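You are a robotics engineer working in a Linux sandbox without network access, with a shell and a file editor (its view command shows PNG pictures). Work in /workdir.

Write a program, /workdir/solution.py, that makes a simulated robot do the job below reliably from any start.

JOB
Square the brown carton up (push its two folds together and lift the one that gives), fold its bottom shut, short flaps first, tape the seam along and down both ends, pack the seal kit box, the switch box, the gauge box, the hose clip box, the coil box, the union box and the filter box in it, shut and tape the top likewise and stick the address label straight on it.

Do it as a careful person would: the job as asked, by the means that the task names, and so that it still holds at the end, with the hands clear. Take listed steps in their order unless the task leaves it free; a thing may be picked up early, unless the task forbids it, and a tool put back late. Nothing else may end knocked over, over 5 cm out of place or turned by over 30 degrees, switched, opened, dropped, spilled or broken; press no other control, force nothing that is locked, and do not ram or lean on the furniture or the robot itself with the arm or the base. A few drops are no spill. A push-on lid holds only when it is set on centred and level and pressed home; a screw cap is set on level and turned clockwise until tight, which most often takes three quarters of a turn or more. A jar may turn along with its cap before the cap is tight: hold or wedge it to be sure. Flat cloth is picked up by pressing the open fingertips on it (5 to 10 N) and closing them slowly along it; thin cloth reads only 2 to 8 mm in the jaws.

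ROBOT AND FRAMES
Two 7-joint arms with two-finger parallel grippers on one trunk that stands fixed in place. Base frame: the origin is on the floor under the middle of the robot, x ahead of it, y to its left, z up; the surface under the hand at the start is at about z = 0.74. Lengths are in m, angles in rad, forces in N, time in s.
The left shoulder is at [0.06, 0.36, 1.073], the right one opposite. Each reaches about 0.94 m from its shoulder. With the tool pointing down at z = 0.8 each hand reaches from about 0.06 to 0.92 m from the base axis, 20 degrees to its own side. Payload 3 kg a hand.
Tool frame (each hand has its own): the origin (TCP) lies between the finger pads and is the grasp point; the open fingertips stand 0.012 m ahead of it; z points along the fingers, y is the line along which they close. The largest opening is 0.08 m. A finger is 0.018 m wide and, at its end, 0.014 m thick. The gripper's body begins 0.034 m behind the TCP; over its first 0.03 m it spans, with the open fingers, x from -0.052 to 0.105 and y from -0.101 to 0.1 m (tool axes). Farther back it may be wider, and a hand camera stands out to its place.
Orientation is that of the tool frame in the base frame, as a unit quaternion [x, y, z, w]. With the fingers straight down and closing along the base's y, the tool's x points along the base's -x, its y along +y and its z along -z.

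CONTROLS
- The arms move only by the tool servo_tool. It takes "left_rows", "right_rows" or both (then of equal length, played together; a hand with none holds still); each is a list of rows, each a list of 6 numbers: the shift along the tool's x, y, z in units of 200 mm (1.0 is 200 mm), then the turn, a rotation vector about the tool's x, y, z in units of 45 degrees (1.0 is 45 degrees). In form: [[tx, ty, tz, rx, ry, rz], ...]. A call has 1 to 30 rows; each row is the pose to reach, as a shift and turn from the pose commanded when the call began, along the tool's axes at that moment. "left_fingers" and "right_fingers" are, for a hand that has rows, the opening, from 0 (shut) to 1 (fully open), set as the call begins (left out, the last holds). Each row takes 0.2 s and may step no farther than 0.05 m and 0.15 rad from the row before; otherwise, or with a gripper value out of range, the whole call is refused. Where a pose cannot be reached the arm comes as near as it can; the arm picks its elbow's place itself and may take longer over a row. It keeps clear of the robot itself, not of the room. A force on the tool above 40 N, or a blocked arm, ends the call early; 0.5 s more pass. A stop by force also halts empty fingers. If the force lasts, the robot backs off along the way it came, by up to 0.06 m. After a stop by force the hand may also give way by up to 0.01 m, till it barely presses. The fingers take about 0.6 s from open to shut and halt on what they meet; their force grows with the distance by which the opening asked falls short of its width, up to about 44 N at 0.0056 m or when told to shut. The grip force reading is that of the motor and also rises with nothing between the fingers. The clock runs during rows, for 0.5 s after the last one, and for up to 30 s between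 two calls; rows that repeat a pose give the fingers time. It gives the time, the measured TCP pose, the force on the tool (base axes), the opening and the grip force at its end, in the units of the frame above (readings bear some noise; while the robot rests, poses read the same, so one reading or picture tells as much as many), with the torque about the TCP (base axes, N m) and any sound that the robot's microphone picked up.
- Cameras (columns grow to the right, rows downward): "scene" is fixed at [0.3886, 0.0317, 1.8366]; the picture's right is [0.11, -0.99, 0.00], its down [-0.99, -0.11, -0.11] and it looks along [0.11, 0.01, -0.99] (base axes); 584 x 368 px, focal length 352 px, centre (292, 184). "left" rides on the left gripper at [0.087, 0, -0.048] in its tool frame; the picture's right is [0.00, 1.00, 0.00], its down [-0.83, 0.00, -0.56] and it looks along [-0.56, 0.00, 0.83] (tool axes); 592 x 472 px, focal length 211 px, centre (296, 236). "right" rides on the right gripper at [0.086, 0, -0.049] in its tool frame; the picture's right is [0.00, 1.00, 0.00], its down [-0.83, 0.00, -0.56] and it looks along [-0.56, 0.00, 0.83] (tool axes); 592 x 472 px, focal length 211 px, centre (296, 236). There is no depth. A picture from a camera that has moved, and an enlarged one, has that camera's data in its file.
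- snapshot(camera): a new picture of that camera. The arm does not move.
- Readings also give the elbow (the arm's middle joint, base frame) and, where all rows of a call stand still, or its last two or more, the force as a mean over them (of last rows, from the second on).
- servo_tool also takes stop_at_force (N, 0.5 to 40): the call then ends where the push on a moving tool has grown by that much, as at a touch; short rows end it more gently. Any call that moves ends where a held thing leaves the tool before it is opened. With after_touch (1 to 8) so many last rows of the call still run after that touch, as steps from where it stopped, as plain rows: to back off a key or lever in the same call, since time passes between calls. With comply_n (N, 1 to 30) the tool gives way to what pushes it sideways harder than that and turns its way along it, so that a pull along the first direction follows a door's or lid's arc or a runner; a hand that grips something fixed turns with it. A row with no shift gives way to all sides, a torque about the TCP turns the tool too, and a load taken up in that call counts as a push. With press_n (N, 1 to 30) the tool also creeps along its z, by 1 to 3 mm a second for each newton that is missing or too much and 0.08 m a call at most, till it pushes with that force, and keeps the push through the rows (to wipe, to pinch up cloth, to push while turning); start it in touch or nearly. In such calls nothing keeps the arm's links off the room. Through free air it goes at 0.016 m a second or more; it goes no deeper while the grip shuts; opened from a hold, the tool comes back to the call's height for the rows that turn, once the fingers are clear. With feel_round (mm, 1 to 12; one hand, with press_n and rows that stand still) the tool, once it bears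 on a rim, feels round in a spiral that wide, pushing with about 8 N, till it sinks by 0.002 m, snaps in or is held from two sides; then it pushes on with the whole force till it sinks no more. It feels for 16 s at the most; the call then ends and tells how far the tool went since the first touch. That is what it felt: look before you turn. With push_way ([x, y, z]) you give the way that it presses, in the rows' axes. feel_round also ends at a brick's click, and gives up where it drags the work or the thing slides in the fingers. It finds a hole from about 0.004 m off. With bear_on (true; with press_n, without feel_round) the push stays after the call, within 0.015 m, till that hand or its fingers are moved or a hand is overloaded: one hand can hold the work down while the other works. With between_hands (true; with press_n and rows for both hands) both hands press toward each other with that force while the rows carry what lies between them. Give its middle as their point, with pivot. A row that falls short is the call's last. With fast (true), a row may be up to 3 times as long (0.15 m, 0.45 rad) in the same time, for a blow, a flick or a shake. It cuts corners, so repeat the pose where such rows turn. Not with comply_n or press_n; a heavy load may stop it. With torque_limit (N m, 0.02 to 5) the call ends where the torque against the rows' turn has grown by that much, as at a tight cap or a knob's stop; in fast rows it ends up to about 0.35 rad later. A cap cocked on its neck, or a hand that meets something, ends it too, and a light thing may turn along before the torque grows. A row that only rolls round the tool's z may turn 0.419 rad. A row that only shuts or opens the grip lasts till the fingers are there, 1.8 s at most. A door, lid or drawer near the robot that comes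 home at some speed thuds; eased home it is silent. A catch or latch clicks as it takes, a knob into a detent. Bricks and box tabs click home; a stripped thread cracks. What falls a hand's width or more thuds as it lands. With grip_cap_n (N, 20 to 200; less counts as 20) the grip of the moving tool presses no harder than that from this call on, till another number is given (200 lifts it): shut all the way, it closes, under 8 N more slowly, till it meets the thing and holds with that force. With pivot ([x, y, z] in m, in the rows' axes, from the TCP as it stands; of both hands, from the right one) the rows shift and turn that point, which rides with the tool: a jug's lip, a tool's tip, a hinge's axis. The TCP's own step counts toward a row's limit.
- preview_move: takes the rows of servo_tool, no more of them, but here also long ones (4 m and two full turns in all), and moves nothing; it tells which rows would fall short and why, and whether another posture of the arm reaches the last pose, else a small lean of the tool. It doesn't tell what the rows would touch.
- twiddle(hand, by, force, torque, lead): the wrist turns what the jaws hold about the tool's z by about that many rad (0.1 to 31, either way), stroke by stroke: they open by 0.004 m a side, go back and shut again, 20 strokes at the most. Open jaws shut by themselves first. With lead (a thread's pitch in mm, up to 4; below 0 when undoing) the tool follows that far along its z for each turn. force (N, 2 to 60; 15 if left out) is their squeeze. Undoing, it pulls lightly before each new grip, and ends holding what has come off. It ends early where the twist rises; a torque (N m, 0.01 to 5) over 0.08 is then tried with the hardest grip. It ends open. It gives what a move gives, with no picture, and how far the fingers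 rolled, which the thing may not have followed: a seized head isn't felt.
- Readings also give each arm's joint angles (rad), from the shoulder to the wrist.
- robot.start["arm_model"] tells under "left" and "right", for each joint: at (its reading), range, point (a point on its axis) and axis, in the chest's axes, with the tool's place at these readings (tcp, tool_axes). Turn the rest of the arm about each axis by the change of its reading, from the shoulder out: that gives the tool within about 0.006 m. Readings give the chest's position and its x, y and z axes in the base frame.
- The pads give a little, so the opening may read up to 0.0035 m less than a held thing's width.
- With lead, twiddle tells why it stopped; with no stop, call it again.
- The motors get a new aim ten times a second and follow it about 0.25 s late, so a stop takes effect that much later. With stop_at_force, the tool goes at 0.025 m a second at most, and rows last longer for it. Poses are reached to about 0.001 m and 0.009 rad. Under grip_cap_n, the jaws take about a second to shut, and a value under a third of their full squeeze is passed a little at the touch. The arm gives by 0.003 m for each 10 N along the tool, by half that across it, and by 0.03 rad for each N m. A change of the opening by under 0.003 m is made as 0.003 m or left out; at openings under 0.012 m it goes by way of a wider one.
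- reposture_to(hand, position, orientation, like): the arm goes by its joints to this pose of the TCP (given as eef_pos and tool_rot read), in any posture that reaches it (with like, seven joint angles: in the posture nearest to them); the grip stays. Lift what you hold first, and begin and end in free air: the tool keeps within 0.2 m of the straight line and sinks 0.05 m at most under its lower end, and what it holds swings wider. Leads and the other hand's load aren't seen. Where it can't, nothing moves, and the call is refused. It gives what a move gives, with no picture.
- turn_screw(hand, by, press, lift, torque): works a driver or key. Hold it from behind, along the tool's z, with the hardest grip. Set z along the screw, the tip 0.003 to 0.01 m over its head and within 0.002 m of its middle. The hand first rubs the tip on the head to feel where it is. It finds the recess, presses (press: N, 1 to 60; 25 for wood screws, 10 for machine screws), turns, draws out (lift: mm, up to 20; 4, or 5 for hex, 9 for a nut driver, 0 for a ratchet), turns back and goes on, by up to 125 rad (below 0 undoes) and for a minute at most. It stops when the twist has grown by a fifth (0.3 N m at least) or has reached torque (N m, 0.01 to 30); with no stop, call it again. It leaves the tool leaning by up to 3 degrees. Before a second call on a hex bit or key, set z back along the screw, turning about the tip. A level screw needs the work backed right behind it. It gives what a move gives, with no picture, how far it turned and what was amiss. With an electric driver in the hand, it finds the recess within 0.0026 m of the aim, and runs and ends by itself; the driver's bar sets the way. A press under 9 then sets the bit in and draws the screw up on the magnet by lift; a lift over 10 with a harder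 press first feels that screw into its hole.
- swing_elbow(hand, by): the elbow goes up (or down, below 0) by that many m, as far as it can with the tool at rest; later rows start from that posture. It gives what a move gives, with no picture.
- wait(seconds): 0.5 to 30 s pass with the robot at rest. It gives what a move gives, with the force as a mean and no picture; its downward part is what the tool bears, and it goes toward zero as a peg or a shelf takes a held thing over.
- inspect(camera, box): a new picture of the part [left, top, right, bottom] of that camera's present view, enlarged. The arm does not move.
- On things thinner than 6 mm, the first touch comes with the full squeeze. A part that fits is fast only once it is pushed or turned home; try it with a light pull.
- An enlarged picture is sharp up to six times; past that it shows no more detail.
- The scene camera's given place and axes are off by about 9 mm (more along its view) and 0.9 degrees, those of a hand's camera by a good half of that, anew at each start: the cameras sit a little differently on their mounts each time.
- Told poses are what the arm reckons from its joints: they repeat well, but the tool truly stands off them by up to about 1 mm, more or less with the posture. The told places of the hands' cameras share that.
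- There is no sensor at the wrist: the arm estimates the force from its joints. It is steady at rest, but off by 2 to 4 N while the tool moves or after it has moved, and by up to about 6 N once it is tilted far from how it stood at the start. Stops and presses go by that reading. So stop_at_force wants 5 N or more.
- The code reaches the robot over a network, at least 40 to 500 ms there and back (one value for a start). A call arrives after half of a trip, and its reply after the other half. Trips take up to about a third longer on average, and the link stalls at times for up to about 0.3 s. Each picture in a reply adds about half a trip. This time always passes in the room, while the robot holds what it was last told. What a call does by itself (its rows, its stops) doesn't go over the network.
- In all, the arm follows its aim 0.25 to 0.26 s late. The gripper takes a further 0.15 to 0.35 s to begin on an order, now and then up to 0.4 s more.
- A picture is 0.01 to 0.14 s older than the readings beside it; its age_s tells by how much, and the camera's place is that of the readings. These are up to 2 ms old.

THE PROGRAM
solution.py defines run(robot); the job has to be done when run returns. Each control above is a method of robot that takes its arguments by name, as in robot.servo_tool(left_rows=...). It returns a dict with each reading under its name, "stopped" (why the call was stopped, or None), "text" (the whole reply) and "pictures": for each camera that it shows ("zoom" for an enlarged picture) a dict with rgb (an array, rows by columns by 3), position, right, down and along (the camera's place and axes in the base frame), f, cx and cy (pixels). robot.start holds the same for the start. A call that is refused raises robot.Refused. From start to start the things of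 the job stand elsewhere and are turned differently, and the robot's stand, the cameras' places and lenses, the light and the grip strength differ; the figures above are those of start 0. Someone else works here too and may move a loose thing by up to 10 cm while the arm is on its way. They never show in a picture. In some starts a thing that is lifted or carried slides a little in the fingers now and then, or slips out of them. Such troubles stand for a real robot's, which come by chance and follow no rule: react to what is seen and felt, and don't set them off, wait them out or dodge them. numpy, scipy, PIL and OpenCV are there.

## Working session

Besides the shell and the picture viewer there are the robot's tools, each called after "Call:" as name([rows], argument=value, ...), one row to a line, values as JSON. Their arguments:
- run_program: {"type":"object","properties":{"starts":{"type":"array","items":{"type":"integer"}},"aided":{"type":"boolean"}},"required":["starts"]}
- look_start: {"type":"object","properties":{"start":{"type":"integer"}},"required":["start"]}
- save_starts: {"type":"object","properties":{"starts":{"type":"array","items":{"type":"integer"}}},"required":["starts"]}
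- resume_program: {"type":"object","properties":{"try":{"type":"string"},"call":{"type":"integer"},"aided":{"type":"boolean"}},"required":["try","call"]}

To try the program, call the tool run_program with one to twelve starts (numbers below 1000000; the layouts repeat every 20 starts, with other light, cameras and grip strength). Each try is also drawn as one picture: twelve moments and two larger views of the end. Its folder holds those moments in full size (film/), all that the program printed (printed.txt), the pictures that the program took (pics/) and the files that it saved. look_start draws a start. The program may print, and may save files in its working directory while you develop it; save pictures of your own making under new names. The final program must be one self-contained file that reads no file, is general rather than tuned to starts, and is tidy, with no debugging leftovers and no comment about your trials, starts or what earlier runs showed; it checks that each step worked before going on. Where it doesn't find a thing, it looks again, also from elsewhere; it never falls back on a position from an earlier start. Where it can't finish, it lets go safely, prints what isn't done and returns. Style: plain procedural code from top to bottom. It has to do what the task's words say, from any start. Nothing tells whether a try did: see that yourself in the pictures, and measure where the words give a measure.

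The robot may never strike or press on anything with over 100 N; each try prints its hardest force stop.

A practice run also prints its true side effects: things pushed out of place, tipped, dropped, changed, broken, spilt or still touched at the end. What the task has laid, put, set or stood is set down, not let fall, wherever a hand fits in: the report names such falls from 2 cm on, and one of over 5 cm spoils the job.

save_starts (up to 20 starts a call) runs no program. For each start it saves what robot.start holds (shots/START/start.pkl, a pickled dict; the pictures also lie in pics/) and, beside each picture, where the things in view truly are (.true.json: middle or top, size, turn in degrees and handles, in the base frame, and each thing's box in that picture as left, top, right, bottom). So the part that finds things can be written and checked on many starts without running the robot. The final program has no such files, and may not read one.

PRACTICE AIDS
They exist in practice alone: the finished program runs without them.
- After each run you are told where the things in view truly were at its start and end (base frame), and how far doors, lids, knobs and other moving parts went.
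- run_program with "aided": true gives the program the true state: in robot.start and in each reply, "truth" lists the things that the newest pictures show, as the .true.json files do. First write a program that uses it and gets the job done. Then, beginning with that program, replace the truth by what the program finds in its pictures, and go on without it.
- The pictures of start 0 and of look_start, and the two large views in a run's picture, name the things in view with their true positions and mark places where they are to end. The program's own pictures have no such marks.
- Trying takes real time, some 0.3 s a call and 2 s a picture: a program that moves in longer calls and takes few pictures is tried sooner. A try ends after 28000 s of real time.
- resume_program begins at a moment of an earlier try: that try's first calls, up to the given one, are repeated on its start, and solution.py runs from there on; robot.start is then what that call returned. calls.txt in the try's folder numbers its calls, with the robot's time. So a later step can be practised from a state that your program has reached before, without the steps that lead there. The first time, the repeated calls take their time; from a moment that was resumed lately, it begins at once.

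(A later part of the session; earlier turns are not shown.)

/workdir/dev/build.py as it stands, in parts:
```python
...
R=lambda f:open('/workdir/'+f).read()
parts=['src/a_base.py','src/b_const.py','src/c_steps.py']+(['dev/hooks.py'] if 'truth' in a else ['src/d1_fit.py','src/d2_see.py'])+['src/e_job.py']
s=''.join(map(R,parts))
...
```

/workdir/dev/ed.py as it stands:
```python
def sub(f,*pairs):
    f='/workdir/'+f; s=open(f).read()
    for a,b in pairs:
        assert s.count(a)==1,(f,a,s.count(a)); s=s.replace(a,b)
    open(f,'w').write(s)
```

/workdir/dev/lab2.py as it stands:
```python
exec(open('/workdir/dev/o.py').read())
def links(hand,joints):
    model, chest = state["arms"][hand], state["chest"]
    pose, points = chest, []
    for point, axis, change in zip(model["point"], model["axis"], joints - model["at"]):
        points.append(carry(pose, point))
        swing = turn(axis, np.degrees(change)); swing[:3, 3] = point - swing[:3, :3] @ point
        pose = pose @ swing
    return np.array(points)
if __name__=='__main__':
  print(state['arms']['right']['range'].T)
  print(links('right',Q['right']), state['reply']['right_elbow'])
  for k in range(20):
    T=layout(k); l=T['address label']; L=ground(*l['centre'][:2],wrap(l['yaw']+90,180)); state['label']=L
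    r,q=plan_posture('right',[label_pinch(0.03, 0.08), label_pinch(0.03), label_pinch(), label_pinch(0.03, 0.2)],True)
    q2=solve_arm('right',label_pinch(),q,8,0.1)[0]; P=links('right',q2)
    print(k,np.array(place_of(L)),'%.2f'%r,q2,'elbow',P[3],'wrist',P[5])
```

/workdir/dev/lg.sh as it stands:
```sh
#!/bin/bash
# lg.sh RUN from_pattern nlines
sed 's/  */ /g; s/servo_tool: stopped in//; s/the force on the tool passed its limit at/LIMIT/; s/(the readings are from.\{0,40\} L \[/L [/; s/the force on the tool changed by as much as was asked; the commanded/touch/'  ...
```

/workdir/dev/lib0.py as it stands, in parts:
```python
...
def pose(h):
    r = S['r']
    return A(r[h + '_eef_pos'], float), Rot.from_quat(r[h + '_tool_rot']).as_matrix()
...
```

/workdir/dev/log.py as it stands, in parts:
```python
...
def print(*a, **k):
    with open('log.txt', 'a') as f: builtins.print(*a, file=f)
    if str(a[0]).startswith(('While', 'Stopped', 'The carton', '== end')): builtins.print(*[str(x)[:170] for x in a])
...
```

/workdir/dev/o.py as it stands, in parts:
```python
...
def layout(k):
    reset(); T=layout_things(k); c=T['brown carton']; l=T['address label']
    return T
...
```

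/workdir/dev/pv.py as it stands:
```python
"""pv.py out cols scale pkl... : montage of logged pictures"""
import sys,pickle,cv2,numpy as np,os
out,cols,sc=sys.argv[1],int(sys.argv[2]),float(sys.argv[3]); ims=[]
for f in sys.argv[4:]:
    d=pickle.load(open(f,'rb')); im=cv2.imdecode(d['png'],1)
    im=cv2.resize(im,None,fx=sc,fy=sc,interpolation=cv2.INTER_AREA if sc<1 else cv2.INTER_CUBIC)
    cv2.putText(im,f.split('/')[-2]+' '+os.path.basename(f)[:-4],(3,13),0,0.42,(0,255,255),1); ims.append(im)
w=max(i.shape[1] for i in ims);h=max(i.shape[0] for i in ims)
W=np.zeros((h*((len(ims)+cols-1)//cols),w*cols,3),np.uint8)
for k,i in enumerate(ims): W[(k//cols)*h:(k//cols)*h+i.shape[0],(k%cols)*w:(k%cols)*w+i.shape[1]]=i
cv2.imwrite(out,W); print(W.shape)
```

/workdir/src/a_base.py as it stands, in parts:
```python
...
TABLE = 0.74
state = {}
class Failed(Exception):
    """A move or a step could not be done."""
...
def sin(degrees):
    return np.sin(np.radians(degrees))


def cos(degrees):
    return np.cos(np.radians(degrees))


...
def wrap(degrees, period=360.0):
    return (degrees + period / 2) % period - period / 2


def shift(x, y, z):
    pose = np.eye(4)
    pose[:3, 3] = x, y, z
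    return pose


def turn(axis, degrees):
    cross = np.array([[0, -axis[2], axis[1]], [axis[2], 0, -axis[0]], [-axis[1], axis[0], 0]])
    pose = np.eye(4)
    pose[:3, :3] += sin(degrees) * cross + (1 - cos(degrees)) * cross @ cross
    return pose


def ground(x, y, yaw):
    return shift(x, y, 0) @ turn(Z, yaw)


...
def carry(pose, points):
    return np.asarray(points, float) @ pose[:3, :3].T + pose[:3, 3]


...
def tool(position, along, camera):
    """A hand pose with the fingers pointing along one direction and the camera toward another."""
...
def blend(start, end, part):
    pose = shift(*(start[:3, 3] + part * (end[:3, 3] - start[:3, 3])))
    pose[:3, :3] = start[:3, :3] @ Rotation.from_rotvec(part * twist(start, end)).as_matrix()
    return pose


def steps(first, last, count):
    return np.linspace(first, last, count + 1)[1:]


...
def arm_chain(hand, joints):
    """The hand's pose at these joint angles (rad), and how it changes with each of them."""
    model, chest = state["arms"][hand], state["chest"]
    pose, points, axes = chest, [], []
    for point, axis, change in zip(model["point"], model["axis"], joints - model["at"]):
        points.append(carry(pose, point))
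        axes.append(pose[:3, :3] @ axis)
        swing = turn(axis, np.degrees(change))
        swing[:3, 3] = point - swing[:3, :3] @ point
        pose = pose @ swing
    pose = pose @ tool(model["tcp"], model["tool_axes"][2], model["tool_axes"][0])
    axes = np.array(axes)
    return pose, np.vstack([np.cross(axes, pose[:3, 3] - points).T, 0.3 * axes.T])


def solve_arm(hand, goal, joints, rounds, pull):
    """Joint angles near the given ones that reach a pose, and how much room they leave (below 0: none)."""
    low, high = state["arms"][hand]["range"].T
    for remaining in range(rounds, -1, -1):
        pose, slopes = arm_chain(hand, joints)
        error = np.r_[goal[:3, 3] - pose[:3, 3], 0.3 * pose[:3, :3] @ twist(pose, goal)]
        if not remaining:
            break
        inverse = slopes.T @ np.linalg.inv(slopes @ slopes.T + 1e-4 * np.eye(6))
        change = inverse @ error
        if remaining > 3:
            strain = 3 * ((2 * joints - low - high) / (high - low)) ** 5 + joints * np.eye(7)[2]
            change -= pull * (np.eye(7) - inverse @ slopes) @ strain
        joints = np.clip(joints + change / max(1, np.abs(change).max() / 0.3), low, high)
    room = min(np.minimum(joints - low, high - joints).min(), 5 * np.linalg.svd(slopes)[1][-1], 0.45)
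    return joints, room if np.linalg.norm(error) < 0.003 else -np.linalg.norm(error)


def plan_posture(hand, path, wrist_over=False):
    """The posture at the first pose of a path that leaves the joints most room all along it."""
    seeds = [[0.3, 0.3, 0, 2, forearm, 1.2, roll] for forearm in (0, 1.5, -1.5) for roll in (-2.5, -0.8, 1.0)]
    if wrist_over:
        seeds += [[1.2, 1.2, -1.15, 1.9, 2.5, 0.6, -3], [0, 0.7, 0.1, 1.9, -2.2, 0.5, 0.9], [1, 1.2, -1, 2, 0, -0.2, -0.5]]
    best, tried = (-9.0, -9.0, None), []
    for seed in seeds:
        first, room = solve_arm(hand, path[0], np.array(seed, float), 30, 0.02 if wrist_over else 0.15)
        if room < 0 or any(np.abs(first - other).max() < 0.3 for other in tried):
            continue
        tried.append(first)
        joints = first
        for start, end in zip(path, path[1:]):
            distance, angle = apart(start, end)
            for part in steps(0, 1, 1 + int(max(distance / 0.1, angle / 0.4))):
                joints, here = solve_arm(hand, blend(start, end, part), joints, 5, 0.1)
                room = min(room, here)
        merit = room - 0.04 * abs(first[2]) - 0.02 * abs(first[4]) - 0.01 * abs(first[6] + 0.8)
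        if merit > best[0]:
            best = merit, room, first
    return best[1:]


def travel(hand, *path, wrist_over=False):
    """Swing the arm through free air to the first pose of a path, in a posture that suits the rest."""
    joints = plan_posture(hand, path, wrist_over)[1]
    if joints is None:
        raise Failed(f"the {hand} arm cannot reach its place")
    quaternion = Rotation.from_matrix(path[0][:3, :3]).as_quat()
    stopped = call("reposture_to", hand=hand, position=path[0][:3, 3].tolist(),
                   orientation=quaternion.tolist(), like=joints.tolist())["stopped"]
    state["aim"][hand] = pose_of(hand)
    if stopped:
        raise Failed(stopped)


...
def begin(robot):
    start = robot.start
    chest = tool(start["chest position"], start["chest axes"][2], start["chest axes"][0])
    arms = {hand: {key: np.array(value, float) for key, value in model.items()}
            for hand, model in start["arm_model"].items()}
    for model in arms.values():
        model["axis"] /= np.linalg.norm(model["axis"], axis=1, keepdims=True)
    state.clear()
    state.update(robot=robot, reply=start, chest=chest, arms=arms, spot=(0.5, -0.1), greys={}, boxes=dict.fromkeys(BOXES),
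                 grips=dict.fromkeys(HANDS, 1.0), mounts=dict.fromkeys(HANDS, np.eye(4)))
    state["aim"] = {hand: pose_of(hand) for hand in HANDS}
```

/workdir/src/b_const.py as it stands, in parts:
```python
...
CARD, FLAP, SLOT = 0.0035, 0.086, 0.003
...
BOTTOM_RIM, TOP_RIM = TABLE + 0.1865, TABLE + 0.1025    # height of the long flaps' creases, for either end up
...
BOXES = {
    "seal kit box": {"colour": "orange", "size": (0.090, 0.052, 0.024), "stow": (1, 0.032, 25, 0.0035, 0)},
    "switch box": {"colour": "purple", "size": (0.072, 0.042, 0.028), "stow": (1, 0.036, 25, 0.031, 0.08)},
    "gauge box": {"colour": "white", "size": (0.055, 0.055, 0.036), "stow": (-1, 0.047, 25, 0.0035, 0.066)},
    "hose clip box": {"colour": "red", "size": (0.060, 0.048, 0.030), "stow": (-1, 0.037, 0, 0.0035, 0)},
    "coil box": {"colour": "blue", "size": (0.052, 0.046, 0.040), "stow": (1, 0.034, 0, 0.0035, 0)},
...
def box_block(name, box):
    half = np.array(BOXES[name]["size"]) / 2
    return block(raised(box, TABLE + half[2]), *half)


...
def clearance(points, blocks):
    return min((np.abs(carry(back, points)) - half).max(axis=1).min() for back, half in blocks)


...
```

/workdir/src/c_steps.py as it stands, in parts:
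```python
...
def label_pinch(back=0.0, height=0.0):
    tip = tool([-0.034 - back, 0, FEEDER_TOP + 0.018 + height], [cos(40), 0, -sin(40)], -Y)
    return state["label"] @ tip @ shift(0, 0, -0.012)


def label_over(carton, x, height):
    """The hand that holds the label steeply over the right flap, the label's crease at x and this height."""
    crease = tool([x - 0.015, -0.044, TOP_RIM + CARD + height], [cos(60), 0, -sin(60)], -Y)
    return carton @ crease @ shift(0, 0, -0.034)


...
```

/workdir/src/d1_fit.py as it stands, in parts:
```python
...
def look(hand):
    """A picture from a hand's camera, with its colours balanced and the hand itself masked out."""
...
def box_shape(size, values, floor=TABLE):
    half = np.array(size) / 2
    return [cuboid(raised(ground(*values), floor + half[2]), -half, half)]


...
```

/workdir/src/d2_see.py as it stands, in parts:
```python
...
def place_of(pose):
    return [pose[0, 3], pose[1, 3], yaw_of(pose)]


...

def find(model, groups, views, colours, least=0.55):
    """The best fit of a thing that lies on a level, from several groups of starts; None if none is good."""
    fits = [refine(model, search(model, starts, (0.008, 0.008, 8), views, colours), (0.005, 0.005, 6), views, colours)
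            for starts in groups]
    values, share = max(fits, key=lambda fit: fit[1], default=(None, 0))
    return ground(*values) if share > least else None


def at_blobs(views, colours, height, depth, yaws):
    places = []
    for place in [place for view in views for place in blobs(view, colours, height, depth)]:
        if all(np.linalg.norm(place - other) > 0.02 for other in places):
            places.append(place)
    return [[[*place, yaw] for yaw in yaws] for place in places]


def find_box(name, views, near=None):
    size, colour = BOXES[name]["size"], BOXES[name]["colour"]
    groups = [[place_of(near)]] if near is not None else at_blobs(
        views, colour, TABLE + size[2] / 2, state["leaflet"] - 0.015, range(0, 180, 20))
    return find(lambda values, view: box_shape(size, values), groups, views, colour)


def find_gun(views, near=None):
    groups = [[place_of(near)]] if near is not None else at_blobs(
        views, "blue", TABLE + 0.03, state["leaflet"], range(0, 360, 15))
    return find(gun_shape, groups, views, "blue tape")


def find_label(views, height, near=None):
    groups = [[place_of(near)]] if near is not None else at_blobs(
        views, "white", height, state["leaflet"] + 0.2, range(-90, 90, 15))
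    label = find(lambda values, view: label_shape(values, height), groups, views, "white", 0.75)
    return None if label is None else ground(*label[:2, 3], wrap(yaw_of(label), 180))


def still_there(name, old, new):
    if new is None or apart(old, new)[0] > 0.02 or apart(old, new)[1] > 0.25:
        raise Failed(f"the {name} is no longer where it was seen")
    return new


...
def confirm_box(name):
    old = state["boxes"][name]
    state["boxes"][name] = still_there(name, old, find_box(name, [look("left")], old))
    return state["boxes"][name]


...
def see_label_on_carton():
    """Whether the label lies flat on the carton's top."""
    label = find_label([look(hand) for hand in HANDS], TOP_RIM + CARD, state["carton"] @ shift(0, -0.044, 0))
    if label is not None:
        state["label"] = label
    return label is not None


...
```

View /tmp/a.png

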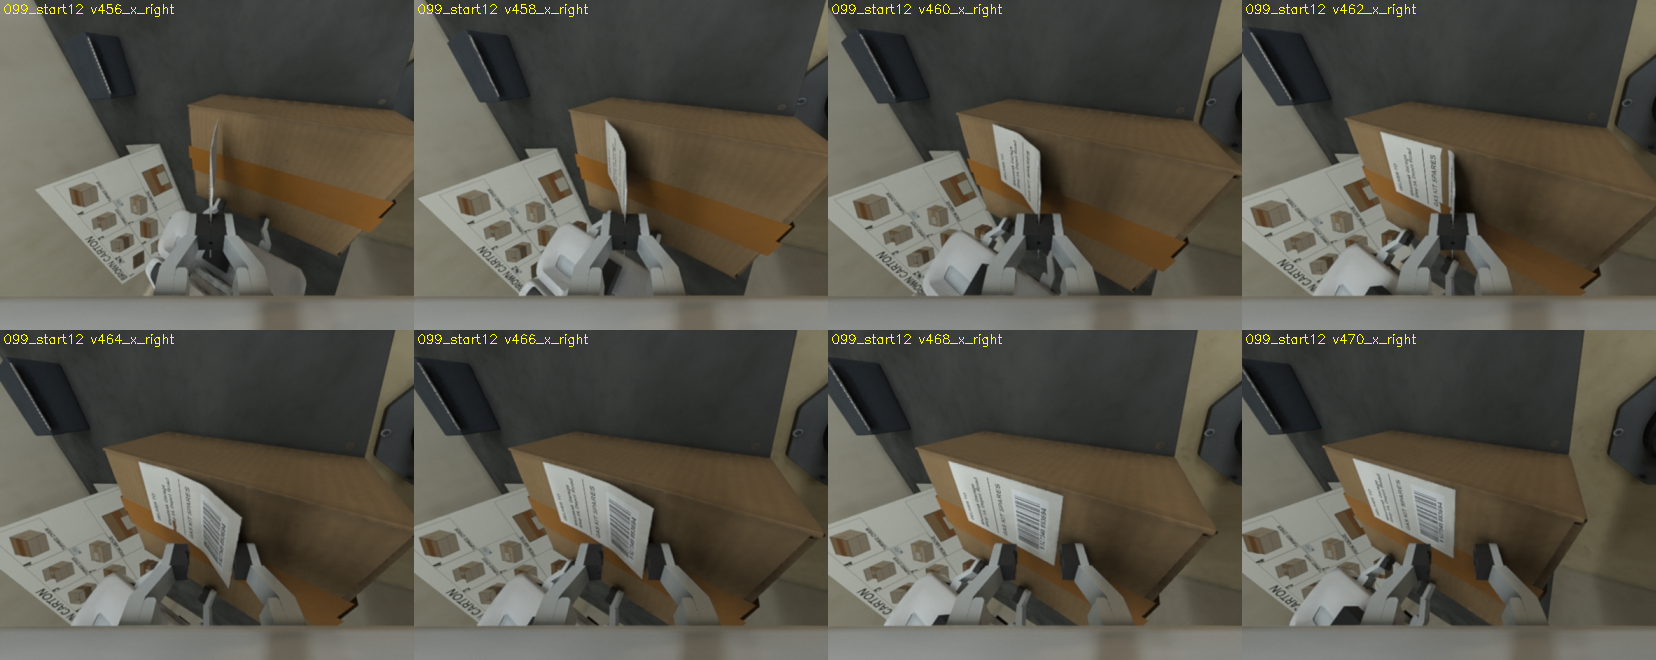

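```bash
cd /workdir && cat > dev/lab3.py <<'EOF'
__name__='x'
exec(open('/workdir/dev/lab2.py').read())
seeds = [[0.3, 0.3, 0, 2, forearm, 1.2, roll] for forearm in (0, 1.5, -1.5) for roll in (-2.5, -0.8, 1.0)]+[[1.2, 1.2, -1.15, 1.9, 2.5, 0.6, -3], [0, 0.7, 0.1, 1.9, -2.2, 0.5, 0.9], [1, 1.2, -1, 2, 0, -0.2, -0.5]]
for k in (3,10,12,14,7,4):
    T=layout(k); l=T['address label']; L=ground(*l['centre'][:2],wrap(l['yaw']+90,180)); state['label']=L
    path=[label_pinch(0.03, 0.08), label_pinch(0.03), label_pinch(), label_pinch(0.03, 0.2)]; tried=[]
    for seed in seeds:
        first,room=solve_arm('right',path[0],np.array(seed,float),30,0.02)
        if room<0 or any(np.abs(first-o).max()<0.3 for o in tried): continue
        tried.append(first); q=first
        for i,(a,b) in enumerate(zip(path,path[1:])):
            for part in steps(0,1,3):
                q,h=solve_arm('right',blend(a,b,part),q,5,0.1); room=min(room,h)
            if i==1: q2=q
        print(k,'%.2f'%room,q2,links('right',q2)[5])
EOF
python3 dev/lab3.py
cat > dev/lab4.py <<'EOF'
exec(open('/workdir/dev/o.py').read())
from scipy.spatial import cKDTree
top=TOP_RIM+CARD
def surf(pose,gap):
    def bx(c,h): 
        g=[np.linspace(-a,a,max(2,int(2*a/0.006)+1)) for a in h]; P=np.stack(np.meshgrid(*g),-1).reshape(-1,3); return P[(np.abs(P)>np.array(h)-1e-6).any(1)]+c
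    P=[bx([0,0,-0.067],[0.032,0.102,0.033]),bx([0.0265,0,-0.067],[0.079,0.03,0.033]),bx([0,0,-0.2],[0.055,0.055,0.1])]
    P+=[bx([0,s*(gap/2+0.009),-0.011],[0.010,0.009,0.023]) for s in (1,-1)]
    return carry(pose,np.vstack(P))
C=np.eye(4)
R=cKDTree(surf(label_over(C,0,0.002),0.03))
res=[]
for yaw in range(-90,91,15):
  for lean in (0,10,16,22):
    for roll in (-20,-10,0,10,20):
      for gap in (0.0,0.08):
        P=shift(0.048,-0.024,top)@turn(Z,yaw)@tool([0,0,0],[0,-sin(lean),-cos(lean)],Y)@turn(X,roll)
        s=np.sign(P[0,1]) if abs(P[0,1])>0.01 else -np.sign(P[1,1])
        P=P@shift(0,s*(gap/2+0.006),-0.014)
        S=surf(P,gap); d=R.query(S)[0].min()
        low=S[(np.abs(S[:,0])<0.126)&(np.abs(S[:,1])<0.091)][:,2].min()-top
        if low>-0.004: res.append((d,yaw,lean,roll,gap,low))
for r in sorted(res,reverse=True)[:25]: print(np.round(r,3).tolist())
EOF
python3 dev/lab4.py
```

```text
3 0.15 [-0.81  0.88  0.57  2.05 -0.5  -0.38 -1.88] [ 0.52 -0.48  0.91]
3 0.08 [-1.11  1.14  0.89  1.74 -2.23  0.03 -0.46] [ 0.58 -0.58  0.94]
3 0.16 [ 0.82  1.07 -1.08  1.98  2.32  0.94 -3.45] [ 0.58 -0.41  0.99]
3 0.02 [-0.62  0.83  0.31  1.97 -0.85 -0.45 -1.43] [ 0.53 -0.52  0.91]
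10 0.45 [ 0.94  1.06 -0.94  1.97 -0.03 -0.1  -0.38] [ 0.57 -0.3   0.95]
10 0.36 [ 0.31  0.7  -0.29  1.8  -1.62  0.37  0.68] [ 0.62 -0.32  1.02]
10 0.38 [ 0.89  1.01 -0.97  1.92 -0.68 -0.06  0.18] [ 0.59 -0.32  0.99]
10 0.41 [ 0.17  0.68 -0.12  1.8  -1.69  0.45  0.67] [ 0.62 -0.32  1.02]
10 -0.07 [ 0.51  1.02 -0.28  1.42  1.96 -0.52 -2.67] [ 0.66 -0.17  0.94]
12 0.27 [ 0.38  1.04 -0.29  1.51  0.52 -0.22 -1.65] [ 0.65 -0.27  0.91]
12 0.27 [ 0.41  1.05 -0.54  1.52 -0.5  -0.22 -0.57] [ 0.67 -0.35  0.94]
12 0.16 [ 0.03  0.98 -0.06  1.31 -1.71  0.07  0.27] [ 0.71 -0.37  0.99]
12 0.06 [ 0.4   1.08 -0.25  1.36  1.19 -0.18 -2.31] [ 0.68 -0.22  0.92]
12 0.16 [ 0.4   1.07 -0.59  1.42 -0.93 -0.21 -0.12] [ 0.69 -0.37  0.97]
12 0.13 [ 0.58  1.16 -0.53  1.3   1.59 -0.03 -2.49] [ 0.69 -0.21  0.93]
14 0.45 [ 0.73  1.19 -0.68  1.42  0.28 -0.02 -0.97] [ 0.66 -0.2   0.92]
14 0.26 [ 0.41  1.04 -0.36  1.31 -1.12  0.13  0.07] [ 0.7  -0.25  0.98]
14 0.30 [ 0.21  1.01 -0.07  1.28 -1.43  0.27  0.16] [ 0.71 -0.25  0.98]
14 0.32 [ 0.81  1.27 -0.76  1.36  0.76  0.03 -1.34] [ 0.66 -0.17  0.91]
14 0.43 [ 0.66  1.14 -0.65  1.43 -0.2  -0.03 -0.57] [ 0.67 -0.23  0.94]
7 0.08 [ 0.29  0.86 -0.07  1.82  0.38 -0.42 -1.72] [ 0.58 -0.24  0.91]
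7 0.09 [ 0.56  0.93 -0.53  1.84 -0.27 -0.41 -0.86] [ 0.6  -0.31  0.92]
7 0.17 [-0.11  0.82  0.23  1.57 -2.27  0.18  0.61] [ 0.67 -0.32  1.01]
7 0.21 [ 0.99  1.16 -0.89  1.59  2.25  0.24 -2.93] [ 0.63 -0.16  0.96]
7 0.21 [ 1.    1.17 -0.91  1.6   2.25  0.26 -2.91] [ 0.62 -0.16  0.96]
4 0.12 [-0.09  0.93  0.26  1.71  0.33 -0.38 -2.05] [ 0.62 -0.29  0.91]
4 0.12 [ 0.13  0.92 -0.14  1.71 -0.3  -0.37 -1.23] [ 0.62 -0.36  0.91]
4 0.10 [-0.35  0.98  0.41  1.4  -2.22  0.08  0.26] [ 0.7  -0.41  0.99]
4 0.22 [ 0.73  1.09 -0.75  1.5   2.19  0.3  -3.14] [ 0.67 -0.23  0.97]
4 0.03 [ 0.09  0.95  0.04  1.22  2.78 -0.1   1.92] [ 0.72 -0.29  1.04]
4 0.28 [ 0.78  1.13 -0.82  1.51  2.2   0.34 -3.09] [ 0.66 -0.24  0.97]
4 0.10 [ 0.18  0.93 -0.24  1.69 -0.45 -0.38 -1.04] [ 0.63 -0.37  0.92]
[0.012, -60.0, 22.0, 10.0, 0.08, -0.003]
[0.012, -60.0, 22.0, 20.0, 0.08, -0.004]
[0.01, -75.0, 22.0, 20.0, 0.08, -0.004]
[0.006, -75.0, 22.0, 10.0, 0.08, -0.003]
[0.005, -60.0, 22.0, 0.0, 0.08, -0.002]
[0.005, -45.0, 22.0, 0.0, 0.08, -0.002]
[0.005, -30.0, 22.0, 0.0, 0.08, -0.002]
[0.003, -75.0, 22.0, 0.0, 0.08, -0.002]
[0.003, -60.0, 22.0, -10.0, 0.08, -0.004]
[0.003, -75.0, 22.0, 0.0, 0.0, -0.002]
[0.003, -90.0, 22.0, -10.0, 0.08, -0.004]
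[0.002, -90.0, 22.0, 10.0, 0.0, -0.004]
[0.002, -45.0, 22.0, -10.0, 0.08, -0.004]
[0.002, -15.0, 22.0, 0.0, 0.08, -0.002]
[0.002, -75.0, 22.0, -10.0, 0.0, -0.004]
[0.002, -30.0, 22.0, -10.0, 0.0, -0.004]
[0.002, -90.0, 22.0, 10.0, 0.08, -0.004]
[0.002, -15.0, 22.0, -10.0, 0.08, -0.004]
[0.002, -15.0, 22.0, 10.0, 0.08, -0.003]
[0.002, -45.0, 16.0, 0.0, 0.08, -0.001]
[0.002, -45.0, 22.0, 0.0, 0.0, -0.002]
[0.002, -60.0, 10.0, 20.0, 0.08, -0.002]
[0.002, 0.0, 16.0, 10.0, 0.08, -0.002]
[0.002, -45.0, 22.0, -10.0, 0.0, -0.004]
[0.001, 0.0, 0.0, 20.0, 0.08, -0.0]
```

```bash
cd /workdir && grep -H "left the tool\|no longer\|held thing" runs/0[6-9]*/log.txt | grep -v While | sed 's/  */ /g; s/servo_tool: stopped in//; s/runs\///; s/log.txt//' | sed 's/\(row [0-9]* ([a-z]* hand)\).* L \[/\1 L [/' | cut -c1-190; dev/lg.sh 098_start18 'stage 7' 30 200; tail -c 900 runs/098_start18/printed.txt
```

```text
079_start0/: call 230 t=504  row 6 (left hand) L [0.736, 0.1395, 0.8357] [0.3, -0.4, -1.7] R [0.4132, -0.4498, 1.1595] [1.2, 1.7, -1.5]
082_start1/: call 219 t=481  row 10 (left hand) L [0.364, 0.1039, 0.9183] [1.2, 0.9, -1.1] R [0.39, -0.4169, 1.1599] [-0.6, -2.3, -1.5]
082_start1/: call 292 t=604  row 18 (left hand) L [0.4361, 0.1331, 0.8778] [1.2, 0.3, 0.2] R [0.39, -0.4167, 1.16] [-0.7, -1.1, -1.4]
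089_start2/: call 290 t=598  row 13 (left hand) L [0.5016, 0.0537, 0.8882] [1.1, 0.6, 0.7] R [0.4499, -0.4499, 1.1597] [-0.6, 0.0, 0.5]
093_start12/: call 253 t=532  row 8 (left hand) L [0.6239, 0.0241, 0.9255] [2.9, -0.2, -1.3] R [0.45, -0.45, 1.1599] [-1.0, 0.2, 0.9]
093_start15/: call 157 t=351  row 7 (right hand) L [0.4824, -0.221, 0.9417] [0.5, 2.6, -0.9] R [0.5922, -0.4977, 0.9335] [-0.8, -0.1, -1.0]
093_start15/: call 267 t=556  row 5 (left hand) L [0.5228, 0.1991, 0.8266] [-0.3, 2.7, -2.0] R [0.4097, -0.4503, 1.1596] [-0.9, -1.4, 0.1]
093_start17/: call 250 t=549  row 14 (left hand) L [0.5208, 0.0964, 0.9828] [0.3, 0.9, -0.2] R [0.4498, -0.3703, 1.1601] [0.7, 0.8, -0.6]
098_start12/: call 207 t=460  row 8 (left hand) L [0.5776, 0.2292, 0.8283] [1.2, 0.7, -0.9] R [0.4499, -0.4501, 1.1596] [-0.7, -0.7, -1.0]
098_start13/: call 279 t=678  row 8 (left hand) L [0.5843, 0.0471, 0.9314] [1.7, 1.4, -0.2] R [0.3905, -0.4159, 1.1593] [-0.4, -0.1, 0.7]
098_start18/: call 231 t=564  row 8 (left hand) L [0.6453, 0.0026, 0.923] [-0.8, 1.2, 0.8] R [0.3898, -0.4503, 1.1601] [1.4, -0.2, 0.4]
== stage 7 packing the boxes: call 188 t=474
 seal kit box [ 0.43 0.36 128.07] err [-0.4 -1.9] 0.1
 switch box [ 0.697 0.269 161.252] err [-0.2 -2.1] 0.3
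 gauge box [ 0.733 0.079 157.52 ] err [-0.9 -2.1] 0.5
 call 231 t=564  row 8 (left hand): the held thing left the tool; the commanded pose is now the measured o L [0.6453, 0.0026, 0.923] [-0.8, 1.2, 0.8] R [0.3898, -0.4503, 1.1601] [1.4, -0.2, 0.4]
 not inside gauge box
 not inside gauge box
 not inside gauge box
 not inside gauge box
 not inside gauge box
Stopped: could not pack the gauge box. Not done: packing the boxes, folding the top shut, taping the top, sticking the label on.
== end: call 294 t=698
While trying to pack the gauge box: stopped in row 8 (left hand): the held thing left the tool; the commanded pose is now the measured one.
While trying to pack the gauge box: the gauge box is no longer where it was seen.
While trying to pack the gauge box: the gauge box is no longer where it was seen.
While trying to pack the gauge box: the gauge box is no longer where it was seen.
While trying to pack the gauge box: the gauge box is no longer where it was seen.
Stopped: could not pack the gauge box. Not done: packing the boxes, folding the top shut, taping the top, sticking the label on.
== end: call 294 t=698
```

```bash
cd /workdir && dev/lg.sh 098_start14 'stage 7' 14 260; ls runs/098_start18 | tail -22 | tr '\n' ' '
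```

```text
== stage 7 packing the boxes: call 191 t=418
 seal kit box [ 0.536 0.499 118.963] err [-0.3 -0.8] -0.0
 switch box [ 0.55 0.245 120.354] err [ 0. -1.] 0.4
 gauge box [ 0.777 0.226 101.228] err [-1.3 0.6] 0.2
 hose clip box [ 0.442 0.237 67.15 ] err [-1.2 0.4] 0.1
 coil box [ 0.663 0.438 39.337] err [-0.1 0.2] 0.3
 union box [ 0.763 0.391 114.009] err [-0.6 -0.3] 0.0
 filter box [ 0.544 0.393 159.646] err [-0.7 -0.2] -0.4
 call 298 t=607  row 1 (left hand): LIMIT 40 N L [0.5371, 0.3947, 0.7783] [0.6, 2.2, 1.4] R [0.4089, -0.3701, 1.1601] [0.7, 1.1, 1.8]
 not inside filter box
 filter box [ 0.545 0.392 159.501] err [-0.4 -0.3] -0.5
== stage 8 folding the top shut: call 322 t=648
 carton upright [ 0.499 -0.08 -89.394] rack 89.8 [ 0. -2. -0. -0.] share 0.91 err [-86.7 0.1] -0.4
 carton upright [ 0.5 -0.079 -89.261] rack 90.0 [90. 90. 1. -1.] share 0.94 err [-88. -0.1] -0.3
 carton upright [ 0.542 -0.081 29.528] rack 89.8 [78. 63. -1. -0.] share 0.94 err [-43. 76.5] 0.5
v239_seeboxes_left.pkl v241_seeboxes_left.pkl v244_confirmbox_left.pkl v249_seeinside_left.pkl v250_seeinside_right.pkl v252_seeboxes_left.pkl v254_seeboxes_left.pkl v257_confirmbox_left.pkl v262_seeinside_left.pkl v263_seeinside_right.pkl v265_seeboxes_left.pkl v267_seeboxes_left.pkl v270_confirmbox_left.pkl v275_seeinside_left.pkl v276_seeinside_right.pkl v278_seeboxes_left.pkl v280_seeboxes_left.pkl v283_confirmbox_left.pkl v288_seeinside_left.pkl v289_seeinside_right.pkl v291_seeboxes_left.pkl v293_seeboxes_left.pkl 
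```

```bash
cd /workdir && sed -n 290,303p runs/098_start14/calls.txt | tr '\n' ';'; ls runs/098_start14 | grep -E 'v29[0-9]|v30[0-9]' | tr '\n' ' '; python3 dev/pv.py /tmp/a.png 3 0.8 runs/098_start14/v294* runs/098_start18/v239* runs/098_start18/v244*
```

```text
290 596.7 s servo_tool;291 596.7 s snapshot;292 596.8 s snapshot;293 601.3 s reposture_to;294 602.9 s servo_tool;295 602.9 s snapshot;296 604.1 s servo_tool;297 606.1 s servo_tool;298 607.1 s servo_tool;299 608.8 s servo_tool;300 612.4 s servo_tool;301 614.1 s reposture_to;302 616.9 s reposture_to;303 617.0 s snapshot;v291_seeinside_left.pkl v292_seeinside_right.pkl v295_confirmbox_left.pkl v303_seeinside_left.pkl v304_seeinside_right.pkl v306_seeboxes_left.pkl v308_seeboxes_left.pkl Traceback (most recent call last):
  File "/workdir/dev/pv.py", line 5, in <module>
    d=pickle.load(open(f,'rb')); im=cv2.imdecode(d['png'],1)
                  ~~~~^^^^^^^^
FileNotFoundError: [Errno 2] No such file or directory: 'runs/098_start14/v294*'
```

```bash
cd /workdir && python3 dev/pv.py /tmp/a.png 3 0.8 runs/098_start14/v295* runs/098_start18/v239* runs/098_start18/v244*; cat dev/v.py
```

```text
(378, 1422, 3)
"""offline harness: exec the sources, feed logged pictures"""
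import pickle,types,time,sys,json,glob,os
os.chdir('/workdir')
for f in ('a_base','b_const','c_steps','d1_fit','d2_see','e_job'):
    if os.path.exists('src/%s.py'%f): exec(compile(open('src/%s.py'%f).read(),f,'exec'))
np.set_printoptions(precision=4,suppress=True,linewidth=190)
def reset():
    begin(types.SimpleNamespace(start=pickle.load(open('/workdir/shots/6/start.pkl','rb'))))
    state.update(greys={},mounts={h:np.eye(4) for h in HANDS},edge=0.25,side=0.6)
reset()
CUR={}
def call(control,**a):
    d=CUR['d']; return {'pictures':{d['cam']:{**d,'rgb':cv2.imdecode(d['png'],1)[...,::-1]}}}
def pose_of(h): return CUR['d']['hands'][h] if CUR else np.eye(4)
def opening(h): return CUR['d']['gaps'][h]
def load(f):
    CUR['d']=d=pickle.load(open(f,'rb')); v=look(d['cam']); v['T']={t['name']:t for t in d['truth'] or []}; v['file']=f; v['d']=d; return v
def files(run,pat='*'): return [f for f in sorted(glob.glob('runs/%s/v*_%s_*.pkl'%(run,pat))) if 'scene' not in f]
def draw(view,parts=None,colours=None,reach=3,sc=2,im=None):
    if im is None:
        im=np.clip(view['rgb'][...,::-1]*62*(0.6+0.4*view['free'][...,None]),0,255).astype(np.uint8)
        im=cv2.resize(im,None,fx=sc,fy=sc,interpolation=cv2.INTER_CUBIC)
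        cv2.putText(im,'/'.join(view['file'].split('/')[-2:])[:-4],(3,13),0,0.45,(0,255,255),1)
    if parts is not None:
        w,n=outline(view,parts)
        P=lambda p:tuple(int(x) for x in np.round((p+0.5)*sc-0.5))
        for p in project(view,w@np.vstack(parts)): cv2.circle(im,P(p),1,(0,0,255),-1)
        if colours:
            for p in match_edges(view,parts,colours,reach)[2]: cv2.circle(im,P(p),1,(0,255,0),-1)
    return im
def show(ims,cols=2,sc=1,out='/tmp/m.png'):
    w=max(i.shape[1] for i in ims);h=max(i.shape[0] for i in ims)
    W=np.zeros((h*((len(ims)+cols-1)//cols),w*cols,3),np.uint8)
    for k,i in enumerate(ims): W[(k//cols)*h:(k//cols)*h+i.shape[0],(k%cols)*w:(k%cols)*w+i.shape[1]]=i
    cv2.imwrite(out,cv2.resize(W,None,fx=sc,fy=sc,interpolation=cv2.INTER_AREA))
sys.path.insert(0,'/workdir/dev')
from layouts import things as layout_things
def replay(run):
    """make look() consume the logged pictures of a run in order"""
    global look,travel,views_round
    reset(); Q=files(run); seen=[]
    def lk(hand):
        f=Q.pop(0); v=load(f); assert v['hand']==hand,(f,hand); seen.append(v); return v
    def vr(hand,point,yaws,height):
        out=[]
        while Q and 'viewsround' in Q[0] and hand in Q[0] and len(out)<len(yaws): out.append(lk(hand))
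        return out
    look=lk; travel=lambda *a,**k:None; views_round=vr
    return seen
_look=look
def load(f):
    CUR['d']=d=pickle.load(open(f,'rb')); v=_look(d['cam']); v['T']={t['name']:t for t in d['truth'] or []}; v['file']=f; v['d']=d; return v
def calibrated(run):
    """calibrate from a run's logged views; returns the mounts"""
    reset(); F=[f for f in files(run) if any(t in f for t in ('survey','calib','overview','viewsround'))]
    F=[f for f in F if int(os.path.basename(f)[1:4])<=22]
    V=[load(f) for f in F]
    def mount(v): return shift(*v[:3])@turn(X,v[3])@turn(Y,v[4])@turn(Z,v[5])
    flat=lambda v,w=None:carton_shape('lying',[*v[:3],FLAT_RACK,0,0,0,0])
    def model(v,w):
        m=mount(v[3:9] if w['hand']=='left' else v[9:15]); return carry(np.linalg.inv(m@w['back'])@w['back'],flat(v))
    p=search(flat,[[x,y,a] for x in(.4,.5,.6,.7) for y in(-.2,-.1,0,.1) for a in(-25,0,25)],(.03,.03,8),V[:2],'card')
    v,q=refine(model,[*p]+[0]*12,[0.02,0.02,5]+2*([0.005]*3+[0.5]*3),V,'card',(10,5,2,2))
    state['mounts']={'left':mount(v[3:9]),'right':mount(v[9:])}; state['carton']=ground(*v[:3])
    see_table([load(f) for f in F[:2]])
```

View /tmp/a.png

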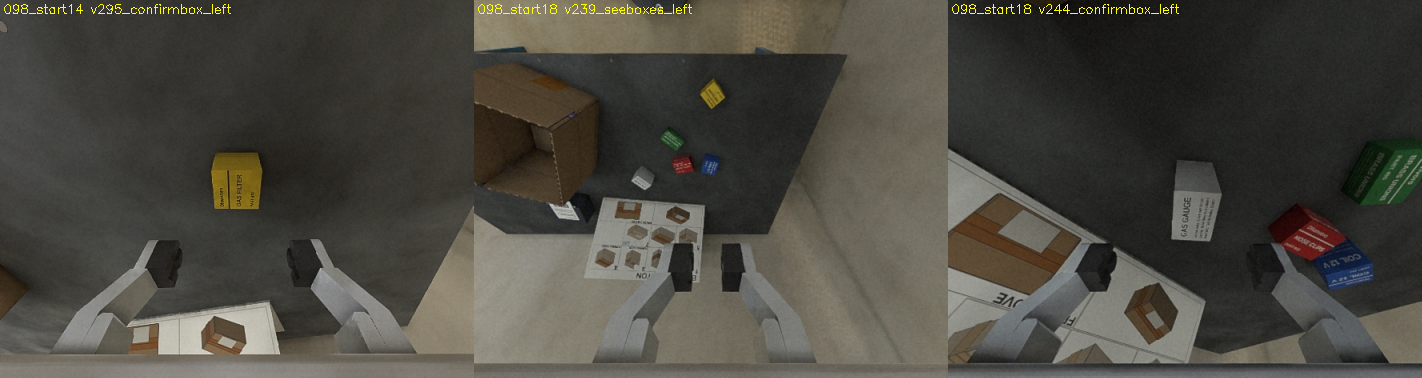

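```bash
cd /workdir && cp -r src /tmp/src_098 && cat > /tmp/e.py <<'EOF'
exec(open('dev/ed.py').read())
sub('src/a_base.py',
('''    """The hand's pose at these joint angles (rad), and how it changes with each of them."""''',
 '''    """The hand's pose at these joint angles (rad), how it changes with each of them, and where the wrist is."""'''),
('''    return pose, np.vstack([np.cross(axes, pose[:3, 3] - points).T, 0.3 * axes.T])''',
 '''    return pose, np.vstack([np.cross(axes, pose[:3, 3] - points).T, 0.3 * axes.T]), points[5]'''),
('''        pose, slopes = arm_chain(hand, joints)''','''        pose, slopes, _ = arm_chain(hand, joints)'''),
('''def plan_posture(hand, path, wrist_over=False):
    """The posture at the first pose of a path that leaves the joints most room all along it."""''',
'''def plan_posture(hand, path, over=None):
    """The posture at the first pose of a path that leaves the joints most room all along it.

    For a flat reach over a block, postures with the wrist turned over are tried too, and the wrist has to clear it.
    """'''),
('''    if wrist_over:
        seeds += [[1.2, 1.2, -1.15, 1.9, 2.5, 0.6, -3], [0, 0.7, 0.1, 1.9, -2.2, 0.5, 0.9], [1, 1.2, -1, 2, 0, -0.2, -0.5]]''',
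'''    if over:
        seeds += [[1.2, 1.2, -1.15, 1.9, 2.5, 0.6, -3], [0, 0.7, 0.1, 1.9, -2.2, 0.5, 0.9], [1, 1.2, -1, 2, 0, -0.2, -0.5]]'''),
('30, 0.02 if wrist_over else 0.15)','30, 0.02 if over else 0.15)'),
('''                room = min(room, here)
''','''                room = min(room, here, 10 * (clearance([arm_chain(hand, joints)[2]], [over]) - 0.085) if over else 1)
'''),
('def travel(hand, *path, wrist_over=False):','def travel(hand, *path, over=None):'),
('plan_posture(hand, path, wrist_over)[1]','plan_posture(hand, path, over)[1]'),
('''greys={}, boxes=dict.fromkeys(BOXES),
''','''greys={},
                 boxes=dict.fromkeys(BOXES), sizes={name: box["size"] for name, box in BOXES.items()},
'''))
sub('src/b_const.py',('half = np.array(BOXES[name]["size"]) / 2','half = np.array(state["sizes"][name]) / 2'))
sub('src/d2_see.py',
('''def find(model, groups, views, colours, least=0.55):
    """The best fit of a thing that lies on a level, from several groups of starts; None if none is good."""''',
'''def find(model, groups, views, colours, least=0.55):
    """The pose of a thing that lies on a level, from several groups of starts, and how well it fits; None if badly."""'''),
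('    return ground(*values) if share > least else None','    return ground(*values) if share > least else None, share'),
('''    size, colour = BOXES[name]["size"], BOXES[name]["colour"]
    groups = [[place_of(near)]] if near is not None else at_blobs(
        views, colour, TABLE + size[2] / 2, state["leaflet"] - 0.015, range(0, 180, 20))
    return find(lambda values, view: box_shape(size, values), groups, views, colour)
''','''    """Where a box lies. It is taken to have the same side up as before, unless another fits clearly better."""
    (length, width, height), colour = BOXES[name]["size"], BOXES[name]["colour"]
    lies = [state["sizes"][name], (length, width, height), (length, height, width), (width, height, length)]
    found, least, yaws = None, 0.55, range(0, 180, 15)
    for size in dict.fromkeys(lies):
        groups = [[place_of(near @ turn(Z, wrap(yaw, 180))) for yaw in yaws]] if near is not None else at_blobs(
            views, colour, TABLE + size[2] / 2, state["leaflet"] - 0.015, yaws)
        box, share = find(lambda values, view: box_shape(size, values), groups, views, colour, least)
        least = max(least, share + 0.15, 0.7)
        if box is not None:
            found, state["sizes"][name] = box, size
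            if near is None:
                break
    return found
'''),
('    return find(gun_shape, groups, views, "blue tape")','    return find(gun_shape, groups, views, "blue tape")[0]'),
('groups, views, "white", 0.75)','groups, views, "white", 0.75)[0]'),
('''    old = state["boxes"][name]
    state["boxes"][name] = still_there(name, old, find_box(name, [look("left")], old))
''','''    old, size = state["boxes"][name], state["sizes"][name]
    state["boxes"][name] = still_there(name, old, find_box(name, [look("left")], old))
    if state["sizes"][name] != size:
        raise Failed(f"the {name} has another side up than it seemed")
'''),
('state["carton"] @ shift(0, -0.044, 0))','state["carton"] @ shift(0, LABEL_SIDE, 0))'),
)
EOF
python3 /tmp/e.py; grep -n "def see_label" -A6 src/d2_see.py | head -12
```

```text
173:def see_label():
174-    field = state["leaflet"] - 0.04, state["feeder"][1, 3] if "feeder" in state else -0.33
175-    state["label"] = state["feeder"] = seek("label", lambda views: find_label(views, FEEDER_TOP), map(look, ["right"]),
176-                                            views_round("right", field, (0, 40, -40), 0.33))
177-
178-
179-def confirm_label():
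--
183:def see_label_on_carton():
184-    """Whether the label lies flat on the carton's top."""
185-    label = find_label([look(hand) for hand in HANDS], TOP_RIM + CARD, state["carton"] @ shift(0, LABEL_SIDE, 0))
186-    if label is not None:
```

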